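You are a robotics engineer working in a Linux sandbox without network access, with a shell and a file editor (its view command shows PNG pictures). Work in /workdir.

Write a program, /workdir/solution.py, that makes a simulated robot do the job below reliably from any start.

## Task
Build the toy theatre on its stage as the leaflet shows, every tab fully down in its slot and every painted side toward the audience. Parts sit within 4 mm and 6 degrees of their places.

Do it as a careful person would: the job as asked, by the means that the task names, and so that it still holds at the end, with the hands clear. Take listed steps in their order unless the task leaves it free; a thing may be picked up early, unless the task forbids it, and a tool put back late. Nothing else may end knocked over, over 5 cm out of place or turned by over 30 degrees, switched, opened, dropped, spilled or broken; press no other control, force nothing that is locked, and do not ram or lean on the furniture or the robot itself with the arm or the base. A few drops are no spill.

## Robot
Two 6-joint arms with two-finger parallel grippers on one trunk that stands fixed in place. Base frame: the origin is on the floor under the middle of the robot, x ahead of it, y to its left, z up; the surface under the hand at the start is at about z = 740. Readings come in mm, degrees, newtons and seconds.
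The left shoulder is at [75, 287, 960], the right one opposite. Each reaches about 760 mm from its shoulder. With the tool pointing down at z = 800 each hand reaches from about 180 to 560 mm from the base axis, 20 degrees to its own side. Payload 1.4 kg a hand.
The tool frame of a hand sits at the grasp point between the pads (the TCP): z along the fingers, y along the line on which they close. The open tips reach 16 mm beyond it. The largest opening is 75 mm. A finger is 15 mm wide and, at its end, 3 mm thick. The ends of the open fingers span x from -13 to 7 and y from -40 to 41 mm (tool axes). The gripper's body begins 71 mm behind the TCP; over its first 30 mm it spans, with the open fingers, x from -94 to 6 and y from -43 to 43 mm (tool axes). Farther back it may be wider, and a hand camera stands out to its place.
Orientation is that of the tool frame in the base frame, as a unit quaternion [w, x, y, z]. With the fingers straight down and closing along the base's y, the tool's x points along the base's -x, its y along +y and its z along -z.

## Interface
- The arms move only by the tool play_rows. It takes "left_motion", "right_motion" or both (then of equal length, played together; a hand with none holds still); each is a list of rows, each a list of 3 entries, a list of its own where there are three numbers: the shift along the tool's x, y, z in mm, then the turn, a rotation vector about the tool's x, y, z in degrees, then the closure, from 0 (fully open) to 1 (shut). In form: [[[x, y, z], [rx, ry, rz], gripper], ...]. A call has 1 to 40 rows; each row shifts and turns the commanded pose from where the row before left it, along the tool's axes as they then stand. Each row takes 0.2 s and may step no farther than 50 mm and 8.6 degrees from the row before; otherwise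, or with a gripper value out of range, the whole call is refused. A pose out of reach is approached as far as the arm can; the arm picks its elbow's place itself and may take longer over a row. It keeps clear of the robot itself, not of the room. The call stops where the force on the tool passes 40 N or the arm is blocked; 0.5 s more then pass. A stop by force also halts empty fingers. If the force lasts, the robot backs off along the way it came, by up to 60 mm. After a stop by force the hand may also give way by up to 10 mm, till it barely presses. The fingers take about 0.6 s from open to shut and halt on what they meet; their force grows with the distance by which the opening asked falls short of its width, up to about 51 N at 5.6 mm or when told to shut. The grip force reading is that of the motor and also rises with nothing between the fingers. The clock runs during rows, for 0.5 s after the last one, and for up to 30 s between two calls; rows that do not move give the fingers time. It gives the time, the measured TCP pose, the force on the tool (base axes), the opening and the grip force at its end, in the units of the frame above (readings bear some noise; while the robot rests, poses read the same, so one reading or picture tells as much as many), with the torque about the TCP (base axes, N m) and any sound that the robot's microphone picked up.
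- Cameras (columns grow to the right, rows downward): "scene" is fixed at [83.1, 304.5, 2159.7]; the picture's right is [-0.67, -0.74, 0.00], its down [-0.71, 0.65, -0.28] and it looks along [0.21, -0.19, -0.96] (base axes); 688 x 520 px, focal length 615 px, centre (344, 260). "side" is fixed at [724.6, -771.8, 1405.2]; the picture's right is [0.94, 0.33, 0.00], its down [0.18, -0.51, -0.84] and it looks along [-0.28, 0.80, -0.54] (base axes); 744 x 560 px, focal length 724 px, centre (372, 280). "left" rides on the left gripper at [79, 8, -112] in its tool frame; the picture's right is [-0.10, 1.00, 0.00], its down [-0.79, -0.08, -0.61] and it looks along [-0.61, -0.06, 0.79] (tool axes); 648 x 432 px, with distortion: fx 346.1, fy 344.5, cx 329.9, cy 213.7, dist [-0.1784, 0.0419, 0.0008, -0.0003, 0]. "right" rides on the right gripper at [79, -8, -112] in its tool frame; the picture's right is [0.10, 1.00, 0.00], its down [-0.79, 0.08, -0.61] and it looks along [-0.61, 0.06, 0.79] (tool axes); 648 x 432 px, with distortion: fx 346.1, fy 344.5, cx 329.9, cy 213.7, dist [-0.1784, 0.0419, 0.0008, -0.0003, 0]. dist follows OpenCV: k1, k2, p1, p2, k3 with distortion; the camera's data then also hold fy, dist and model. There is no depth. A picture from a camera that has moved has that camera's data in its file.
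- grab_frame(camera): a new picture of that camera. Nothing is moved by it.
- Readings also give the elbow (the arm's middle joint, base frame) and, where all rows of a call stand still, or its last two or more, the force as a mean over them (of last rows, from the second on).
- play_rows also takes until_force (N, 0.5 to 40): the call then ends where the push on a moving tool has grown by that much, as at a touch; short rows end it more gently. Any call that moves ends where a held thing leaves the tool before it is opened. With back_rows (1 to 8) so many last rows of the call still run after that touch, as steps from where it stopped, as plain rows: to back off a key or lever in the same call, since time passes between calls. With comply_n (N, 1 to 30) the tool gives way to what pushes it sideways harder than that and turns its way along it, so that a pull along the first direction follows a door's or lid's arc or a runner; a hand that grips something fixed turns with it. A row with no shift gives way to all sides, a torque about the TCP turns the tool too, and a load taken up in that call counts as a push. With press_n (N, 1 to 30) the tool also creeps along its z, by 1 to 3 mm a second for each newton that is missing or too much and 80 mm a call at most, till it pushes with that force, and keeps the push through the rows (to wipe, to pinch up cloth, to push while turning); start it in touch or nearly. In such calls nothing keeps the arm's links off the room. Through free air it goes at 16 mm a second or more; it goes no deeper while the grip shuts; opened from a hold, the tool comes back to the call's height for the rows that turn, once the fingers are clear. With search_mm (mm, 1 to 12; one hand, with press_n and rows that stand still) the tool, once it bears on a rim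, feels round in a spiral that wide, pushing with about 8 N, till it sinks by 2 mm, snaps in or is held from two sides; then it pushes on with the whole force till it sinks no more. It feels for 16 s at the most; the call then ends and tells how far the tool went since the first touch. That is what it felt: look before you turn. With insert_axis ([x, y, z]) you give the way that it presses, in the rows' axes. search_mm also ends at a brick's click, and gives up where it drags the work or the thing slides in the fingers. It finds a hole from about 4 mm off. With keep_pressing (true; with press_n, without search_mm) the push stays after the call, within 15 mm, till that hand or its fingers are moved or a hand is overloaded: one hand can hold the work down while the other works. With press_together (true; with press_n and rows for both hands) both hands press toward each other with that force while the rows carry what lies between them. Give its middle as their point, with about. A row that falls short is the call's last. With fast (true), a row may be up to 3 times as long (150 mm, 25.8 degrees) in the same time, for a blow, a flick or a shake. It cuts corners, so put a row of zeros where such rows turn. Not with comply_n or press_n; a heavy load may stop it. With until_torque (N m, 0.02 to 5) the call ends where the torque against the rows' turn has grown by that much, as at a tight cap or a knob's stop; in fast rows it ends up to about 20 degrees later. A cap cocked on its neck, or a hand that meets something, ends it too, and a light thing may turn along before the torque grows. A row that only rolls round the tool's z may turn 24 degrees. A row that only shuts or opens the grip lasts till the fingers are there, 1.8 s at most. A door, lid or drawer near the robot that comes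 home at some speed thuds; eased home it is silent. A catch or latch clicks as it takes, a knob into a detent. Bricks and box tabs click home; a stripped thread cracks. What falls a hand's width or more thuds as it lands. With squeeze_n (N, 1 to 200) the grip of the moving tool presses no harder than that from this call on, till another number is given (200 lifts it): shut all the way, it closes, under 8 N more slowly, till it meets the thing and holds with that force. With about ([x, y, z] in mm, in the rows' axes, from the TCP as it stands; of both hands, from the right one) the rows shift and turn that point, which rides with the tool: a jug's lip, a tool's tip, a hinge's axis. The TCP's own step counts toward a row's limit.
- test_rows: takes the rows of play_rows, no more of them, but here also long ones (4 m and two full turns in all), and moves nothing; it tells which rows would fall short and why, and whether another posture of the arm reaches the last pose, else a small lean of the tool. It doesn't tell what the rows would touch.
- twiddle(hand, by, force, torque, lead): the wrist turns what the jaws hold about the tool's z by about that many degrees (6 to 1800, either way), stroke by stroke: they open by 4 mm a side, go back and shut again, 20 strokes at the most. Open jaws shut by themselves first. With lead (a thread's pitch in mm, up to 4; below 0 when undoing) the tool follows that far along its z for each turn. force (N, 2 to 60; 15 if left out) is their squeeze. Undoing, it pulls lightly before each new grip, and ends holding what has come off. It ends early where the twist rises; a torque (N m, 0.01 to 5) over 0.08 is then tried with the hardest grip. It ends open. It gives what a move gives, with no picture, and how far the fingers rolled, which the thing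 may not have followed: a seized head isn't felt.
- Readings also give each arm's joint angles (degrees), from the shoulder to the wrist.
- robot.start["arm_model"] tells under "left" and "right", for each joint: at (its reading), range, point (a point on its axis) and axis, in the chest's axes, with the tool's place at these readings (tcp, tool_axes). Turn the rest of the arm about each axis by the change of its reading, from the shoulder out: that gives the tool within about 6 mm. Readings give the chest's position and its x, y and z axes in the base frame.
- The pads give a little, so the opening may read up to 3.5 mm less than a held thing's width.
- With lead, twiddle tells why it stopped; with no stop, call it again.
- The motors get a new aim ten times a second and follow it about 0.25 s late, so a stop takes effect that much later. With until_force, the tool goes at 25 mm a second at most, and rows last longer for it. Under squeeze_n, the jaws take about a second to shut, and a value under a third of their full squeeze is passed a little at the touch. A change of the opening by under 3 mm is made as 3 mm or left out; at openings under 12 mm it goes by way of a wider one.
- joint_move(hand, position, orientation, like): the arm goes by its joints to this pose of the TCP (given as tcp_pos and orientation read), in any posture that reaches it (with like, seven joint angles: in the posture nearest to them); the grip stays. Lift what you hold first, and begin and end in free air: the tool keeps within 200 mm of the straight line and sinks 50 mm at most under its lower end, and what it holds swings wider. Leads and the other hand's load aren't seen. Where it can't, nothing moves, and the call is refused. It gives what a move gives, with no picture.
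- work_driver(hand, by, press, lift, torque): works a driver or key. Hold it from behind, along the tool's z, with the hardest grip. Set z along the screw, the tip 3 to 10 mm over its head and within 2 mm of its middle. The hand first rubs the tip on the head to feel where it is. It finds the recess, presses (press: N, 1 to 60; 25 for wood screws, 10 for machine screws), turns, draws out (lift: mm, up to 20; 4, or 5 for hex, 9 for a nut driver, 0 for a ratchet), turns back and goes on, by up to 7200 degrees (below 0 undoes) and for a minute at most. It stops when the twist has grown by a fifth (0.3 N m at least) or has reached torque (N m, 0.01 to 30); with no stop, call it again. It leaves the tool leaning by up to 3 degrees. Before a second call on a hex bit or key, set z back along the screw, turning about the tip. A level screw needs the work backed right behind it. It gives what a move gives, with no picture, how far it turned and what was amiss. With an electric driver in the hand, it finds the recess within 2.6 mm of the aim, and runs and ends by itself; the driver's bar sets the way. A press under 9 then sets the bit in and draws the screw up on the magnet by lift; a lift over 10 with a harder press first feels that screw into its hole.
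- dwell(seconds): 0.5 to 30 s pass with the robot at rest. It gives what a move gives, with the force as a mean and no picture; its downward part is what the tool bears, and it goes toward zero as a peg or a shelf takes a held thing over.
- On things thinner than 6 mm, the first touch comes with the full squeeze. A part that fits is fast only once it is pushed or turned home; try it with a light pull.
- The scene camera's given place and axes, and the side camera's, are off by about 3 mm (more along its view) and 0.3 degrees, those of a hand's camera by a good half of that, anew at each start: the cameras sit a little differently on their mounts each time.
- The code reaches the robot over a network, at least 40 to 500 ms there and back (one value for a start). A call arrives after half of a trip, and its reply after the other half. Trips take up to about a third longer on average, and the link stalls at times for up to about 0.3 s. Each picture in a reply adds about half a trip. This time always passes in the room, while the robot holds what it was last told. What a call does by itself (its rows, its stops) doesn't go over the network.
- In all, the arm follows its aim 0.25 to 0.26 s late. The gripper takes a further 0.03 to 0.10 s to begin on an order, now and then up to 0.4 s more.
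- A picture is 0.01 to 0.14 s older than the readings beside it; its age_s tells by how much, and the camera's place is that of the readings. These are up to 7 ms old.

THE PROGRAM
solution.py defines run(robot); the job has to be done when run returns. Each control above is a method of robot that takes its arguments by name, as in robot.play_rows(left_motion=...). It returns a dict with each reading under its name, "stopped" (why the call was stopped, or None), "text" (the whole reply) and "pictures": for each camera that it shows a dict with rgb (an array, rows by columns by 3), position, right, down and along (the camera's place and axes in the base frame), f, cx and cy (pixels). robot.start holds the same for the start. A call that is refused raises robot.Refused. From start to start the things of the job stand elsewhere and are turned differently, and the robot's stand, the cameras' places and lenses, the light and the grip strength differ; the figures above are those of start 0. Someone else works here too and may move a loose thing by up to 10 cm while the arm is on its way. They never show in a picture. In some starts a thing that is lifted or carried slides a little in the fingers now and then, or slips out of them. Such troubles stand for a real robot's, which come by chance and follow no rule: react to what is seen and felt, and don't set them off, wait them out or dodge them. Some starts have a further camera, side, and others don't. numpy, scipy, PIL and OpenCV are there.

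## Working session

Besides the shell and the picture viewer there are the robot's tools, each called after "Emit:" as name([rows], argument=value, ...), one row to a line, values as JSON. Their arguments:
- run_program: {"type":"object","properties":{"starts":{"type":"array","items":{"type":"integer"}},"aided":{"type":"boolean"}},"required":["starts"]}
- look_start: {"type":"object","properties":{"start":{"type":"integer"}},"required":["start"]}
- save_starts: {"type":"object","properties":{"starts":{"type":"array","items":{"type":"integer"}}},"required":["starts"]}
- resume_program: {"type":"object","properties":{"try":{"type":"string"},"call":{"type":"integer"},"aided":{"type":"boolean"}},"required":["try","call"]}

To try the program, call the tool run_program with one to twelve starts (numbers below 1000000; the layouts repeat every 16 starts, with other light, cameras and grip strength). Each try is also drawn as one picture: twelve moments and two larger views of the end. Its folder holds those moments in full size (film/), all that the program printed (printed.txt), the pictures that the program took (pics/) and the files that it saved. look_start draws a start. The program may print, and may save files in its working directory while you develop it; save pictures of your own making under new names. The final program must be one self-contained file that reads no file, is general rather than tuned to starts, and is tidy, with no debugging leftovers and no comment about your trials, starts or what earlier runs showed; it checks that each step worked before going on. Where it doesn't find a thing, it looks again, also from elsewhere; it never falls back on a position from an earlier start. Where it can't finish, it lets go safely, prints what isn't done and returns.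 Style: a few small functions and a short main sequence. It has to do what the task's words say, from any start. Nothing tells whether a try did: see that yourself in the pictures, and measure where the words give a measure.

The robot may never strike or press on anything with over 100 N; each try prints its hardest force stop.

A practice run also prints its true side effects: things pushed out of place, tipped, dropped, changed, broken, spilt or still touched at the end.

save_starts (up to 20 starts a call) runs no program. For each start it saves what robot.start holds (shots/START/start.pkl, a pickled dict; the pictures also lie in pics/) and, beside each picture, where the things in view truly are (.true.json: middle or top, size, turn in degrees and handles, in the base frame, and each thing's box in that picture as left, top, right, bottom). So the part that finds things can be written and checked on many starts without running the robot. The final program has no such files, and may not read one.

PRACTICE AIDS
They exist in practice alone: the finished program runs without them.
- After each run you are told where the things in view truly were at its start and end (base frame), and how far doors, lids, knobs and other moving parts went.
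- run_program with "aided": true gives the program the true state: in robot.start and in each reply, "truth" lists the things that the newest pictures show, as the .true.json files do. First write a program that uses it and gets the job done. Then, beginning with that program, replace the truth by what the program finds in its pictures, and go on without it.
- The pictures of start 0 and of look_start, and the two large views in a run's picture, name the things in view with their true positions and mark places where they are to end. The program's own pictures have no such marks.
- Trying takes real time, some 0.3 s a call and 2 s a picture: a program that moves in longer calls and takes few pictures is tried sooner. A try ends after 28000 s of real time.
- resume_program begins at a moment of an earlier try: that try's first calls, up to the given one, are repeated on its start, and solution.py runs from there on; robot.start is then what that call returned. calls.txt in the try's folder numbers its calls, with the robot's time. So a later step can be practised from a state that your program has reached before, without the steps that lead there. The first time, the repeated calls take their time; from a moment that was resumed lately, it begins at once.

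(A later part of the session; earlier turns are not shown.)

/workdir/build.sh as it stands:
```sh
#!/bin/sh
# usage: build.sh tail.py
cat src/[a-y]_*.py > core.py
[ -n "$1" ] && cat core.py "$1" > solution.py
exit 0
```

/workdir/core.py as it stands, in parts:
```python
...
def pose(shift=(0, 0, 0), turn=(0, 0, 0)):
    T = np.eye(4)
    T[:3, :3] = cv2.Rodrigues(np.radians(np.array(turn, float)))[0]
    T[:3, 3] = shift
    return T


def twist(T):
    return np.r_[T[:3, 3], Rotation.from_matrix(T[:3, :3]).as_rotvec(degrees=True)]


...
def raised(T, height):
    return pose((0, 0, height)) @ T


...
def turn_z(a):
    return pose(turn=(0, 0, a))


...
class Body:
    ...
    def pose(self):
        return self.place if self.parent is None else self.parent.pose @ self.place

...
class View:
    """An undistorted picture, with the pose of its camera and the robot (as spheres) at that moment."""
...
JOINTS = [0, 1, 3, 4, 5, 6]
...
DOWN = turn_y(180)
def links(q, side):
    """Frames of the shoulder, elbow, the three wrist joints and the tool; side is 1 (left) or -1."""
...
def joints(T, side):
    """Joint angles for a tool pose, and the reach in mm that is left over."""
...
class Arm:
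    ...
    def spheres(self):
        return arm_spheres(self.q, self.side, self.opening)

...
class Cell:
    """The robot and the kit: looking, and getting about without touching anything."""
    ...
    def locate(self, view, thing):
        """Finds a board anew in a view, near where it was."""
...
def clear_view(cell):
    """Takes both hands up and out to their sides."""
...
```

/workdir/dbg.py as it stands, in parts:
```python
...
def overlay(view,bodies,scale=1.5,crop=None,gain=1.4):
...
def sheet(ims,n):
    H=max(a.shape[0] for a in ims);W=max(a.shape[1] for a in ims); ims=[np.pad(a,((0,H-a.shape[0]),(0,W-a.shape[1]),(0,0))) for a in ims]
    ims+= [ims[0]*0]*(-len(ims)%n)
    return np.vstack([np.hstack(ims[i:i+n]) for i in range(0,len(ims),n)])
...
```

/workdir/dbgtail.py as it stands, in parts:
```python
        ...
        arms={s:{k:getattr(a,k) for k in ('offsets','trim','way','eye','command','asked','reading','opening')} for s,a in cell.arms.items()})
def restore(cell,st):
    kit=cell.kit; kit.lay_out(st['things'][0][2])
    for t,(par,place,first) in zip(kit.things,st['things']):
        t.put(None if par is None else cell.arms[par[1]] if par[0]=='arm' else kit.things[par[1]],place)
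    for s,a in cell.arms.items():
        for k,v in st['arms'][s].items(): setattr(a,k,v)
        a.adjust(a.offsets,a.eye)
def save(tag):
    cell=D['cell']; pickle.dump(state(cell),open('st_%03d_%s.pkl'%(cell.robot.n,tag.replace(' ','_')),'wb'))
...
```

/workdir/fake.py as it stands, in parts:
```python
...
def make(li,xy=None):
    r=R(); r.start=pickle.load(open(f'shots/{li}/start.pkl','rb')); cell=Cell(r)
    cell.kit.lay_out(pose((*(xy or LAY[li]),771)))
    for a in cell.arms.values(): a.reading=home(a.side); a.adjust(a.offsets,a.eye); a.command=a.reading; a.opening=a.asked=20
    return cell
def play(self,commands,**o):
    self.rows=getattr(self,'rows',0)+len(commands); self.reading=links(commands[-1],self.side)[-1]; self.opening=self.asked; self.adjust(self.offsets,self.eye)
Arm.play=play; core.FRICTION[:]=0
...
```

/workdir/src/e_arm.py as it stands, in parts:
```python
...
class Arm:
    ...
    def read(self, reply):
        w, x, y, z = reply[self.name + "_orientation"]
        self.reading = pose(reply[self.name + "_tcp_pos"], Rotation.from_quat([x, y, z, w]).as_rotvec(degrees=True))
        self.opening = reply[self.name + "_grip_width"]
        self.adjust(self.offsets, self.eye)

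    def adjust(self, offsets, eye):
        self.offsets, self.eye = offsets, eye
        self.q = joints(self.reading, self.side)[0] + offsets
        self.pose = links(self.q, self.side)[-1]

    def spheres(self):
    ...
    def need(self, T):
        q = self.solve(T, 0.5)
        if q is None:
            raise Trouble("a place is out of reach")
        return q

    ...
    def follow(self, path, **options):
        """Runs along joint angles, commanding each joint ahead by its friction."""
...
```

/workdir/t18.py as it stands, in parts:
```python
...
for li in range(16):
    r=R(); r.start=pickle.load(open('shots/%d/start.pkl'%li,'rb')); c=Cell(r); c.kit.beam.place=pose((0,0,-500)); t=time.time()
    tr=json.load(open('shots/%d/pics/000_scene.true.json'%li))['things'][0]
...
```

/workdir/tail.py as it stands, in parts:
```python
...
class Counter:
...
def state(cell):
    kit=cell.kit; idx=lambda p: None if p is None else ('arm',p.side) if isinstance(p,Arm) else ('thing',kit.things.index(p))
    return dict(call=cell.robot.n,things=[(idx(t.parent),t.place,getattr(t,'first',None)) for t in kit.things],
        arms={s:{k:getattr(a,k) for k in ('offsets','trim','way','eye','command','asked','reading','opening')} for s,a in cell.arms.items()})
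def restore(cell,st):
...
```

```bash
cd /workdir && cat > t21.py <<'E'
from dbg import *
log=pickle.load(open('runs/012_start13/log.pkl','rb'))
T=pose((433,18,880))@turn_z(-90)@DOWN; q=joints(T,1)[0]
for d,dq,sg in log[:32]:
    C=links(q+sg*d,1)[-1]; A=links(q+dq,1)[-1]
    print('%.1f'%d,'cmd',(C-T)[:3,3],'act',(A-T)[:3,3],'err',(A-C)[:3,3],'rot',twist(A@inv(C))[3:])
E
python3 t21.py; sed -n 5,9p runs/012_start13/calls.txt | cut -c1-400; head -30 runs/010_start13/printed.txt | cut -c1-150
```

```text
-1.5 cmd [ 3.53  8.25 -5.92] act [ 4.8 11.3 -7.8] err [ 1.27  3.05 -1.88] rot [-0.12  0.64  0.14]
-1.2 cmd [ 2.85  6.6  -4.75] act [ 2.9  8.4 -9.4] err [ 0.05  1.8  -4.65] rot [ 0.23  0.66 -0.18]
-0.9 cmd [ 2.15  4.94 -3.57] act [ 1.9  7.3 -9.4] err [-0.25  2.36 -5.83] rot [ 0.43  1.16 -0.17]
-0.6 cmd [ 1.45  3.29 -2.38] act [  1.1   5.1 -10.2] err [-0.35  1.81 -7.82] rot [ 0.47  1.02 -0.33]
-0.3 cmd [ 0.73  1.65 -1.19] act [ 0.8  3.6 -9.5] err [ 0.07  1.95 -8.31] rot [ 0.19  1.2  -0.16]
0.0 cmd [-0.  0.  0.] act [-0.6  1.9 -8.6] err [-0.6  1.9 -8.6] rot [ 0.65  1.3  -0.32]
0.1 cmd [-0.25 -0.55  0.4 ] act [-0.3  1.5 -7. ] err [-0.05  2.05 -7.4 ] rot [ 0.32  1.11 -0.16]
0.2 cmd [-0.49 -1.1   0.8 ] act [-1.2  1.7 -7.4] err [-0.71  2.8  -8.2 ] rot [ 0.31  1.25 -0.08]
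0.3 cmd [-0.74 -1.64  1.2 ] act [-1.1  0.2 -6.9] err [-0.36  1.84 -8.1 ] rot [ 0.54  0.99 -0.32]
0.4 cmd [-0.99 -2.19  1.6 ] act [-1.3  0.3 -6.9] err [-0.31  2.49 -8.5 ] rot [ 0.7   1.13 -0.32]
0.5 cmd [-1.25 -2.74  2.  ] act [-1.7  0.2 -6.8] err [-0.45  2.94 -8.8 ] rot [ 0.69  1.27 -0.32]
0.6 cmd [-1.5  -3.28  2.4 ] act [-0.9 -1.1 -5.9] err [ 0.6   2.18 -8.3 ] rot [ 0.28  1.17 -0.32]
0.7 cmd [-1.76 -3.83  2.8 ] act [-1.1 -1.1 -6.1] err [ 0.66  2.73 -8.9 ] rot [ 0.52  1.39 -0.32]
0.8 cmd [-2.01 -4.37  3.2 ] act [-1.9 -2.  -6. ] err [ 0.11  2.37 -9.2 ] rot [ 0.75  1.29 -0.16]
0.9 cmd [-2.27 -4.92  3.6 ] act [-1.6 -2.6 -4.5] err [ 0.67  2.32 -8.1 ] rot [ 0.5   1.03 -0.08]
1.0 cmd [-2.53 -5.46  4.  ] act [-1.9 -2.4 -4.1] err [ 0.63  3.06 -8.1 ] rot [ 0.5   1.17 -0.08]
1.1 cmd [-2.79 -6.01  4.41] act [-2.7 -2.9 -4.1] err [ 0.09  3.11 -8.51] rot [ 0.49  1.31 -0.17]
1.2 cmd [-3.05 -6.55  4.81] act [-2.9 -3.4 -3.3] err [ 0.15  3.15 -8.11] rot [ 0.49  1.45 -0.17]
1.0 cmd [-2.53 -5.46  4.  ] act [-2.4 -3.8 -3.3] err [ 0.13  1.66 -7.3 ] rot [ 0.42  1.09 -0.17]
0.8 cmd [-2.01 -4.37  3.2 ] act [-2.5 -3.4 -4.2] err [-0.49  0.97 -7.4 ] rot [ 0.51  0.89 -0.16]
0.6 cmd [-1.5  -3.28  2.4 ] act [-1.6 -1.2 -4.3] err [-0.1   2.08 -6.7 ] rot [0.52 0.6  0.  ]
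0.4 cmd [-0.99 -2.19  1.6 ] act [-2.5 -0.9 -4.6] err [-1.51  1.29 -6.2 ] rot [0.61 0.56 0.  ]
0.2 cmd [-0.49 -1.1   0.8 ] act [-2.4 -0.5 -4.5] err [-1.91  0.6  -5.3 ] rot [0.63 0.28 0.  ]
0.0 cmd [-0.  0.  0.] act [-0.4 -1.1  1.7] err [-0.4 -1.1  1.7] rot [ 0.16 -0.32  0.16]
-0.2 cmd [ 0.49  1.1  -0.8 ] act [ 0.8 -0.9  1.7] err [ 0.31 -2.    2.5 ] rot [ 0.1  -0.69  0.16]
-0.4 cmd [ 0.97  2.19 -1.59] act [-0.1  1.3  1.8] err [-1.07 -0.89  3.39] rot [ 0.21 -0.4   0.32]
-0.6 cmd [ 1.45  3.29 -2.38] act [1.1 2.1 2. ] err [-0.35 -1.19  4.38] rot [ 0.31 -0.76  0.32]
-0.8 cmd [ 1.92  4.39 -3.17] act [2.  3.5 1.5] err [ 0.08 -0.89  4.67] rot [-0.15 -0.56  0.16]
-1.0 cmd [ 2.39  5.49 -3.96] act [ 1.1  5.6 -0.3] err [-1.29  0.11  3.66] rot [ 0.12 -0.27  0.15]
-1.2 cmd [ 2.85  6.6  -4.75] act [ 2.1  5.6 -0.1] err [-0.75 -1.    4.65] rot [-0.09 -0.8   0.15]
-1.4 cmd [ 3.3   7.7  -5.53] act [ 2.7  6.8 -1.8] err [-0.6  -0.9   3.73] rot [ 0.02 -0.67  0.31]
-1.6 cmd [ 3.75  8.8  -6.31] act [ 3.5  8.3 -2. ] err [-0.25 -0.5   4.31] rot [ 0.21 -0.63 -0.03]
5 15.1 s play_rows
6 16.3 s play_rows
7 17.1 s play_rows
8 18.0 s play_rows
9 18.8 s play_rows
4 0.5 [-0.76  2.1  -0.9 ] [-0.13 -0.17  0.48 -0.1   0.12 -0.09] then [ 0.3 -0.2 -0.1]
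4 0.5 [-1.94  1.43 -1.7 ] [ 0.03 -0.18  0.68 -0.24  0.19  0.22] then [ 0.5 -0.6  0.5]
4 0.5 [-1.05  1.25 -1.3 ] [-0.03  0.15  0.    0.28  0.09  0.06] then [-0.2 -0.5  0.3]
4 0.5 [-0.81  1.16 -0.6 ] [-0.01  0.03  0.06  0.2   0.18  0.1 ] then [-0.8  0.  -1.4]
7 0.5 [-1.76  1.28 -2.6 ] [ 0.09  0.01  0.55 -0.23  0.33  0.25] then [ 0.8 -0.5  1.3]
7 0.5 [-1.23  1.11 -0.9 ] [ 0.11 -0.    0.16  0.16  0.43  0.11] then [ 0.2 -0.3 -0.3]
7 0.5 [-1.81  1.05 -0.3 ] [ 0.07 -0.2   0.38  0.11  0.16 -0.07] then [ 0.2  0.  -0.7]
7 0.5 [-0.85  0.24 -0.2 ] [ 0.07 -0.13  0.26 -0.07  0.12 -0.03] then [-0.5  0.7 -1.7]
4 1.0 [-1.77 -0.05 -1.1 ] [ 0.13 -0.1   0.41 -0.1   0.03 -0.15] then [0.8 0.2 0.3]
4 1.0 [-1.21  1.47 -1.  ] [ 0.02 -0.11  0.38 -0.02  0.28  0.04] then [ 0.4 -0.2 -0.1]
4 1.0 [-1.45  0.82 -1.1 ] [ 0.13  0.15 -0.05  0.38  0.35  0.03] then [-0.5 -0.1  0. ]
4 1.0 [-1.72  0.65 -1.7 ] [0.12 0.07 0.23 0.09 0.21 0.04] then [ 0.7 -0.3  0.4]
[ 1.  1.  1. -1.  1.  1.] [ 0.    0.57  1.35 -1.93  0.    0.  ]
4 0.5 [-1.53  1.2  -1.8 ] [ 0.19  0.07  0.43 -0.21  0.37  0.09] then [-0.6 -0.1  0.4]
4 0.5 [-1.6   1.15 -1.3 ] [0.21 0.21 0.1  0.2  0.39 0.18] then [ 0.1  0.1 -0.6]
4 0.5 [-1.19  1.15 -1.2 ] [ 0.1   0.07  0.26 -0.03  0.25  0.  ] then [-0.9  0.7 -0.4]
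4 0.5 [-2.16  1.25 -2.2 ] [ 0.14  0.11  0.45 -0.14  0.14  0.04] then [ 0.7 -0.3  0.3]
7 0.5 [-1.19  1.41 -1.5 ] [ 0.01  0.07  0.32 -0.07  0.13 -0.08] then [-0.1 -0.4  0.1]
7 0.5 [-1.49  0.61 -1.5 ] [0.25 0.22 0.13 0.04 0.38 0.31] then [ 0.4 -0.2  0.1]
7 0.5 [-1.37  0.87 -0.7 ] [ 0.15 -0.08  0.33 -0.07  0.24  0.06] then [ 0.1 -0.2 -0.9]
7 0.5 [-0.9   1.43 -1.3 ] [0.02 0.21 0.08 0.11 0.26 0.24] then [-0.1 -0.1  0. ]
4 1.0 [-0.63  1.36 -0.9 ] [ 0.04  0.27 -0.1   0.37  0.26 -0.23] then [ 0.2 -0.3 -0.1]
4 1.0 [-0.87  1.62 -2.1 ] [-0.04  0.35  0.09  0.11  0.15 -0.14] then [ 0.2 -0.8  0.7]
4 1.0 [-0.47  1.34 -2.  ] [-0.01  0.16  0.33 -0.3   0.23  0.05] then [ 0.2 -0.3 -0.4]
4 1.0 [-1.05  0.37 -1.8 ] [ 0.18  0.26  0.14 -0.1   0.25  0.24] then [ 0.3 -0.3 -0.1]
[ 1.  1.  1. -1.  1.  1.] [ 0.    1.    1.11 -2.11  0.    0.  ]
4 0.5 [-0.24 -0.57 -2.2 ] [ 0.12  0.23  0.02 -0.17  0.21  0.22] then [0.  0.1 1. ]
4 0.5 [-0.32  0.47 -0.8 ] [ 0.02  0.16 -0.22  0.35  0.19  0.05] then [-0.3 -0.6 -1. ]
4 0.5 [ 0.31 -0.16 -0.7 ] [ 0.07  0.12 -0.13  0.03  0.24  0.01] then [-1.   0.  -0.7]
4 0.5 [ 0.9  -0.37  0.1 ] [ 0.07  0.36 -0.79  0.58  0.26 -0.05] then [-0.3  0.2 -0.8]
```

```bash
cd /workdir && python3 - <<'E'
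p='/workdir/src/e_arm.py'; s=open(p).read()
s=s.replace('''        w, x, y, z = reply[self.name + "_orientation"]
        self.reading = pose(reply[self.name + "_tcp_pos"], Rotation.from_quat([x, y, z, w]).as_rotvec(degrees=True))
        self.opening = reply[self.name + "_grip_width"]
        self.adjust(self.offsets, self.eye)
''','''        """Takes the joint angles from a reply, refined by the tool's position, which is given more finely."""
        q = np.array(reply[self.name + "_joint angles"])[JOINTS]
        at = links(q, self.side)[-1][:3, 3]
        J = np.array([links(q + 0.1 * step, self.side)[-1][:3, 3] - at for step in np.eye(6)]).T / 0.1
        self.motors = q + np.linalg.pinv(J, 0.02) @ (reply[self.name + "_tcp_pos"] - at)
        self.opening = reply[self.name + "_grip_width"]
        self.adjust(self.offsets, self.eye)
''').replace('''        self.q = joints(self.reading, self.side)[0] + offsets
        self.pose = links(self.q, self.side)[-1]
''','''        self.q = self.motors + offsets
        self.pose, self.reading = links(self.q, self.side)[-1], links(self.motors, self.side)[-1]
''')
open(p,'w').write(s)
E
sed -i "s/'command','asked','reading','opening'/'command','asked','motors','opening'/" dbgtail.py
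sed -i 's/a.reading=home(a.side)/a.motors=joints(home(a.side),a.side)[0]/g; s/self.reading=links(commands\[-1\],self.side)\[-1\]/self.motors=commands[-1]/' fake.py
cat > tail2.py <<'E'
def run(robot):
    np.set_printoptions(precision=2,suppress=True,linewidth=200)
    cell=Cell(Counter(robot)); clear_view(cell); a=cell.arms[1]; a.asked=10; log=[]
    for T in (pose((433,18,830))@turn_z(-90)@DOWN, ):
        q=a.need(T); a.follow(list(np.linspace(a.q,q,20))); sg=np.sign(q-a.need(raised(T,10))+[1e-3,0,0,0,1e-3,1e-3])
        print(q,sg,q-a.need(raised(T,10)))
        a.play([q-sg*3]*3)
        for d in list(np.arange(-1.5,0.01,.3))+list(np.arange(.1,1.21,.1))+list(np.arange(1.0,-1.7,-.2))+[-1.6]*3:
            a.play([q+sg*d]); raw=np.array(cell.robot.last['left_joint angles'])[JOINTS]; log.append((d,a.q-q,sg,raw,a.pose,cell.robot.last['left_wrist_force']))
    pickle.dump(log,open('log.pkl','wb'))
E
cat dbgtail.py tail2.py > tail.py; ./build.sh tail.py
```

```text
(no output)
```

Emit:
run_program(starts=[13])

```text
start 13: the program ran to its end; ended at 44 s after 41 calls; force stops 0; side effects: none; picture: runs/013_start13/film.png
truly, at the start (base frame, mm): toy stage middle [431.0, 18.0, 760.0], turned -91.0 degrees; cream bridge middle [411.0, 351.0, 795.0], turned -91.0 degrees; black gondola middle [354.0, 249.0, 781.0], turned -91.0 degrees; teal wave strip middle [300.0, 344.0, 771.0], turned -91.0 degrees; red harlequin figure middle [346.0, -291.0, 791.0], turned -91.0 degrees; pink lady figure middle [345.0, -347.0, 791.0], turned -91.0 degrees; white clown figure middle [348.0, -179.0, 794.0], turned -91.0 degrees; black doctor figure middle [347.0, -235.0, 792.0], turned -91.0 degrees; orange house middle [464.0, 230.0, 822.0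], turned -91.0 degrees; pink house middle [465.0, 320.0, 822.0], turned -91.0 degrees; blue backdrop middle [522.0, 299.0, 829.0], turned -91.0 degrees; left red curtain middle [512.0, -195.0, 822.0], turned -91.0 degrees; right red curtain middle [511.0, -275.0, 822.0], turned -91.0 degrees; gold mask crest middle [291.0, -262.0, 784.0], turned -91.0 degrees; striped column middle [456.0, -309.0, 829.0], turned -91.0 degrees; striped column middle [455.0, -356.0, 829.0], turned -91.0 degrees
truly, at the end (base frame, mm): toy stage middle [431.0, 18.0, 760.0], turned -91.0 degrees; cream bridge middle [411.0, 351.0, 795.0], turned -91.0 degrees; black gondola middle [354.0, 249.0, 781.0], turned -91.0 degrees; teal wave strip middle [300.0, 344.0, 771.0], turned -91.0 degrees; red harlequin figure middle [346.0, -291.0, 791.0], turned -91.0 degrees; pink lady figure middle [345.0, -347.0, 791.0], turned -91.0 degrees; white clown figure middle [348.0, -179.0, 794.0], turned -91.0 degrees; black doctor figure middle [347.0, -235.0, 792.0], turned -91.0 degrees; orange house middle [464.0, 230.0, 822.0], turned -91.0 degrees; pink house middle [465.0, 320.0, 822.0], turned -91.0 degrees; blue backdrop middle [522.0, 299.0, 829.0], turned -91.0 degrees; left red curtain middle [512.0, -195.0, 822.0], turned -91.0 degrees; right red curtain middle [511.0, -275.0, 822.0], turned -91.0 degrees; gold mask crest middle [291.0, -262.0, 784.0], turned -91.0 degrees; striped column middle [456.0, -309.0, 829.0], turned -91.0 degrees; striped column middle [455.0, -356.0, 829.0], turned -91.0 degrees
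[ 41.15  58.35  51.84  69.81  90.   -48.85] [ 1.  1.  1. -1.  1.  1.] [ 0.    0.34  1.64 -1.98  0.    0.  ]
```

```bash
cd /workdir && cat > t21.py <<'E'
from dbg import *
log=pickle.load(open('runs/013_start13/log.pkl','rb'))
T=pose((433,18,830))@turn_z(-90)@DOWN; q=joints(T,1)[0]
for d,dq,sg,raw,A,F in log:
    print('%.1f'%d,dq*sg,'max|raw-ref| %.2f'%np.abs(raw-q-dq).max(),(A-T)[:3,3],F)
E
python3 t21.py
```

```text
-1.5 [-1.95 -1.82 -1.44 -1.47 -1.6  -1.85] max|raw-ref| 0.03 [11.1  6.6 19.7] [5.2, -3.1, 2.0]
-1.2 [-1.57 -1.77 -0.74 -1.31 -1.69 -1.75] max|raw-ref| 0.02 [ 7.1  5.5 16.4] [-5.3, 4.9, -0.8]
-0.9 [-1.29 -1.75 -0.75 -0.88 -1.49 -1.66] max|raw-ref| 0.03 [ 7.4  2.9 16.2] [1.9, -0.2, 1.0]
-0.6 [-0.95 -1.54 -0.65 -0.77 -1.2  -1.16] max|raw-ref| 0.01 [ 5.6  1.6 14.3] [-5.4, 4.5, 1.3]
-0.3 [-0.48 -1.21 -0.56 -0.61 -0.59 -0.85] max|raw-ref| 0.06 [ 3.9  0.1 11.6] [1.0, -0.9, 1.4]
0.0 [-0.27 -1.11  0.26  0.03 -0.4  -0.26] max|raw-ref| 0.04 [ 1.8 -0.   7.4] [-5.5, 5.9, 1.9]
0.1 [-0.19 -0.95  0.24  0.03 -0.29 -0.36] max|raw-ref| 0.04 [ 1.5 -0.1  6.3] [-1.1, 1.1, 1.8]
0.2 [-0.17 -0.89  0.4   0.21 -0.3  -0.25] max|raw-ref| 0.06 [ 1.2 -0.2  5.1] [-1.7, 2.5, 1.7]
0.3 [-0.06 -0.76  0.55  0.31 -0.1  -0.25] max|raw-ref| 0.02 [ 0.6 -0.1  3.6] [0.1, 2.8, 0.6]
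0.4 [ 0.08 -0.77  0.59  0.37 -0.21 -0.25] max|raw-ref| 0.04 [-0.2 -1.3  3.4] [0.6, 0.0, 1.8]
0.5 [ 0.18 -0.76  1.05  0.72 -0.21 -0.15] max|raw-ref| 0.03 [-1.3 -1.5  1.4] [2.3, 0.1, 1.3]
0.6 [ 0.23 -0.43  1.05  0.64  0.11  0.14] max|raw-ref| 0.03 [-2.  -0.4 -1. ] [-9.3, 9.9, 0.3]
0.7 [ 0.31 -0.15  1.05  0.72  0.11  0.24] max|raw-ref| 0.04 [-2.7 -0.7 -3.2] [-2.8, 2.4, 0.3]
0.8 [ 0.35 -0.15  1.02  0.76  0.1   0.24] max|raw-ref| 0.04 [-2.7 -1.2 -3.1] [4.3, -4.4, 1.6]
0.9 [ 0.58 -0.13  1.57  1.21  0.49  0.25] max|raw-ref| 0.03 [-3.7 -1.3 -5.4] [1.4, 0.2, 1.2]
1.0 [ 0.59 -0.12  1.84  1.45  0.48  0.25] max|raw-ref| 0.05 [-4.  -1.2 -6.6] [2.1, -0.5, 0.8]
1.1 [0.61 0.24 1.83 1.13 0.51 0.64] max|raw-ref| 0.04 [-5.9  0.2 -9.2] [-5.5, 7.0, -0.3]
1.2 [0.73 0.34 1.73 1.24 0.51 0.64] max|raw-ref| 0.03 [-6.  -1.1 -9.6] [0.3, 1.0, 0.3]
1.0 [0.7  0.32 1.54 1.11 0.52 0.64] max|raw-ref| 0.05 [-5.5 -1.1 -8.7] [-3.9, 3.7, -0.3]
0.8 [0.68 0.3  1.57 1.07 0.53 0.65] max|raw-ref| 0.07 [-5.6 -0.8 -8.6] [-4.4, 3.9, -1.6]
0.6 [0.47 0.32 1.44 0.92 0.49 0.55] max|raw-ref| 0.03 [-4.6  0.5 -8.2] [-9.3, 8.1, -1.9]
0.4 [0.46 0.27 0.91 0.57 0.49 0.65] max|raw-ref| 0.05 [-3.7 -0.2 -5.6] [-0.9, 1.3, -0.7]
0.2 [0.34 0.27 0.79 0.28 0.3  0.55] max|raw-ref| 0.04 [-3.9  0.6 -5.1] [-8.5, 6.5, -1.6]
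0.0 [ 0.27  0.26  0.09 -0.12  0.29  0.55] max|raw-ref| 0.03 [-2.3 -0.1 -2.1] [-4.0, 2.5, -1.5]
-0.2 [-0.02  0.2   0.06 -0.05 -0.22 -0.06] max|raw-ref| 0.05 [-1.   0.3 -1.9] [1.5, -3.4, 0.1]
-0.4 [-0.06  0.15  0.15 -0.09 -0.2  -0.05] max|raw-ref| 0.01 [-1.1  0.9 -1.8] [6.0, -5.2, -1.3]
-0.6 [-0.32  0.18  0.14 -0.15 -0.41 -0.16] max|raw-ref| 0.04 [-0.4  2.3 -2.1] [-1.0, -0.6, -0.6]
-0.8 [-0.53  0.1  -0.43 -0.73 -0.41 -0.35] max|raw-ref| 0.05 [1.1 3.4 1. ] [-1.9, 0.4, -0.9]
-1.0 [-0.75 -0.3  -0.33 -0.47 -0.7  -0.46] max|raw-ref| 0.04 [2.9 3.2 3.5] [-1.4, 0.3, -1.5]
-1.2 [-0.94 -0.38 -0.36 -0.59 -0.9  -0.65] max|raw-ref| 0.03 [3.4 4.1 4.1] [-0.7, 0.0, -2.1]
-1.4 [-1.12 -0.47 -0.63 -1.12 -0.91 -0.75] max|raw-ref| 0.03 [3.8 5.8 6.2] [-5.9, 4.1, -2.8]
-1.6 [-1.44 -0.93 -1.03 -1.1  -1.3  -1.25] max|raw-ref| 0.02 [ 7.2  5.2 11.1] [4.6, -4.8, -0.2]
-1.6 [-1.45 -0.95 -0.97 -1.06 -1.3  -1.26] max|raw-ref| 0.03 [ 7.2  5.3 11. ] [5.2, -4.6, -0.1]
-1.6 [-1.45 -0.96 -0.97 -1.06 -1.3  -1.26] max|raw-ref| 0.03 [ 7.2  5.3 11.1] [4.6, -4.2, -0.1]
-1.6 [-1.46 -0.96 -0.96 -1.07 -1.3  -1.26] max|raw-ref| 0.02 [ 7.2  5.4 11.1] [5.5, -3.9, -0.8]
```

```bash
cd /workdir && ls runs/011_start13/pics | head -12; cat runs/011_start13/pics/005_scene.json 2>/dev/null | head -c 600; cat > ld.py <<'E'
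from dbg import *
import glob,json,os,re,core
src=open('dbgtail.py').read(); exec(src[src.index('def restore'):src.index('def save')])
class R: pass
def rundir(k): return glob.glob('runs/%03d_*'%k)[0]
def load(k,n):
    d=rundir(k); r=R(); r.start=pickle.load(open('shots/%d/start.pkl'%(int(d.split('start')[1])%16),'rb')); cell=Cell(r)
    st,name,P=pickle.load(open(d+'/view_%03d.pkl'%n,'rb'))
    for s,a in st['arms'].items():
        if 'reading' in a: a['motors']=joints(a.pop('reading'),s)[0]
    restore(cell,st)
    files=[f for f in sorted(glob.glob(d+'/pics/*.png'),key=lambda f:int(os.path.basename(f).split('_')[0])) if not os.path.basename(f).startswith('000')]
    f=files[n-1]; assert name in f,(f,name)
    pic=json.load(open(f[:-4]+'.json')); pic['rgb']=cv2.imread(f)[...,::-1].copy()
    for a,b in (('f','focal_px'),('f','fx')):
        if a not in pic and b in pic: pic[a]=pic[b]
    return cell,View(pic,P,cell.kit.things,np.vstack([a.spheres() for a in cell.arms.values()]))
E
cat > t22.py <<'E'
from ld import *
ims=[]
for n in (14,25,36,24):
    cell,v=load(11,n); b=cell.kit.racks[1] if n!=24 else cell.kit.stage; f=cell.locate(v,b); print(f.count,f.share); ims.append(overlay(v,[b],1))
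cv2.imwrite('v/a.png',sheet(ims,2))
E
python3 t22.py
```

```text
000_left.json
000_left.png
000_right.json
000_right.png
000_scene.json
000_scene.png
000_side.json
000_side.png
007_scene.json
007_scene.png
011_left.json
011_left.png
61.723607161541395 0.6269884997353772
103.93861733008409 0.9662188840026483
131.0222416774411 0.9310170011978404
277.4434338413926 0.8837062670291481
```

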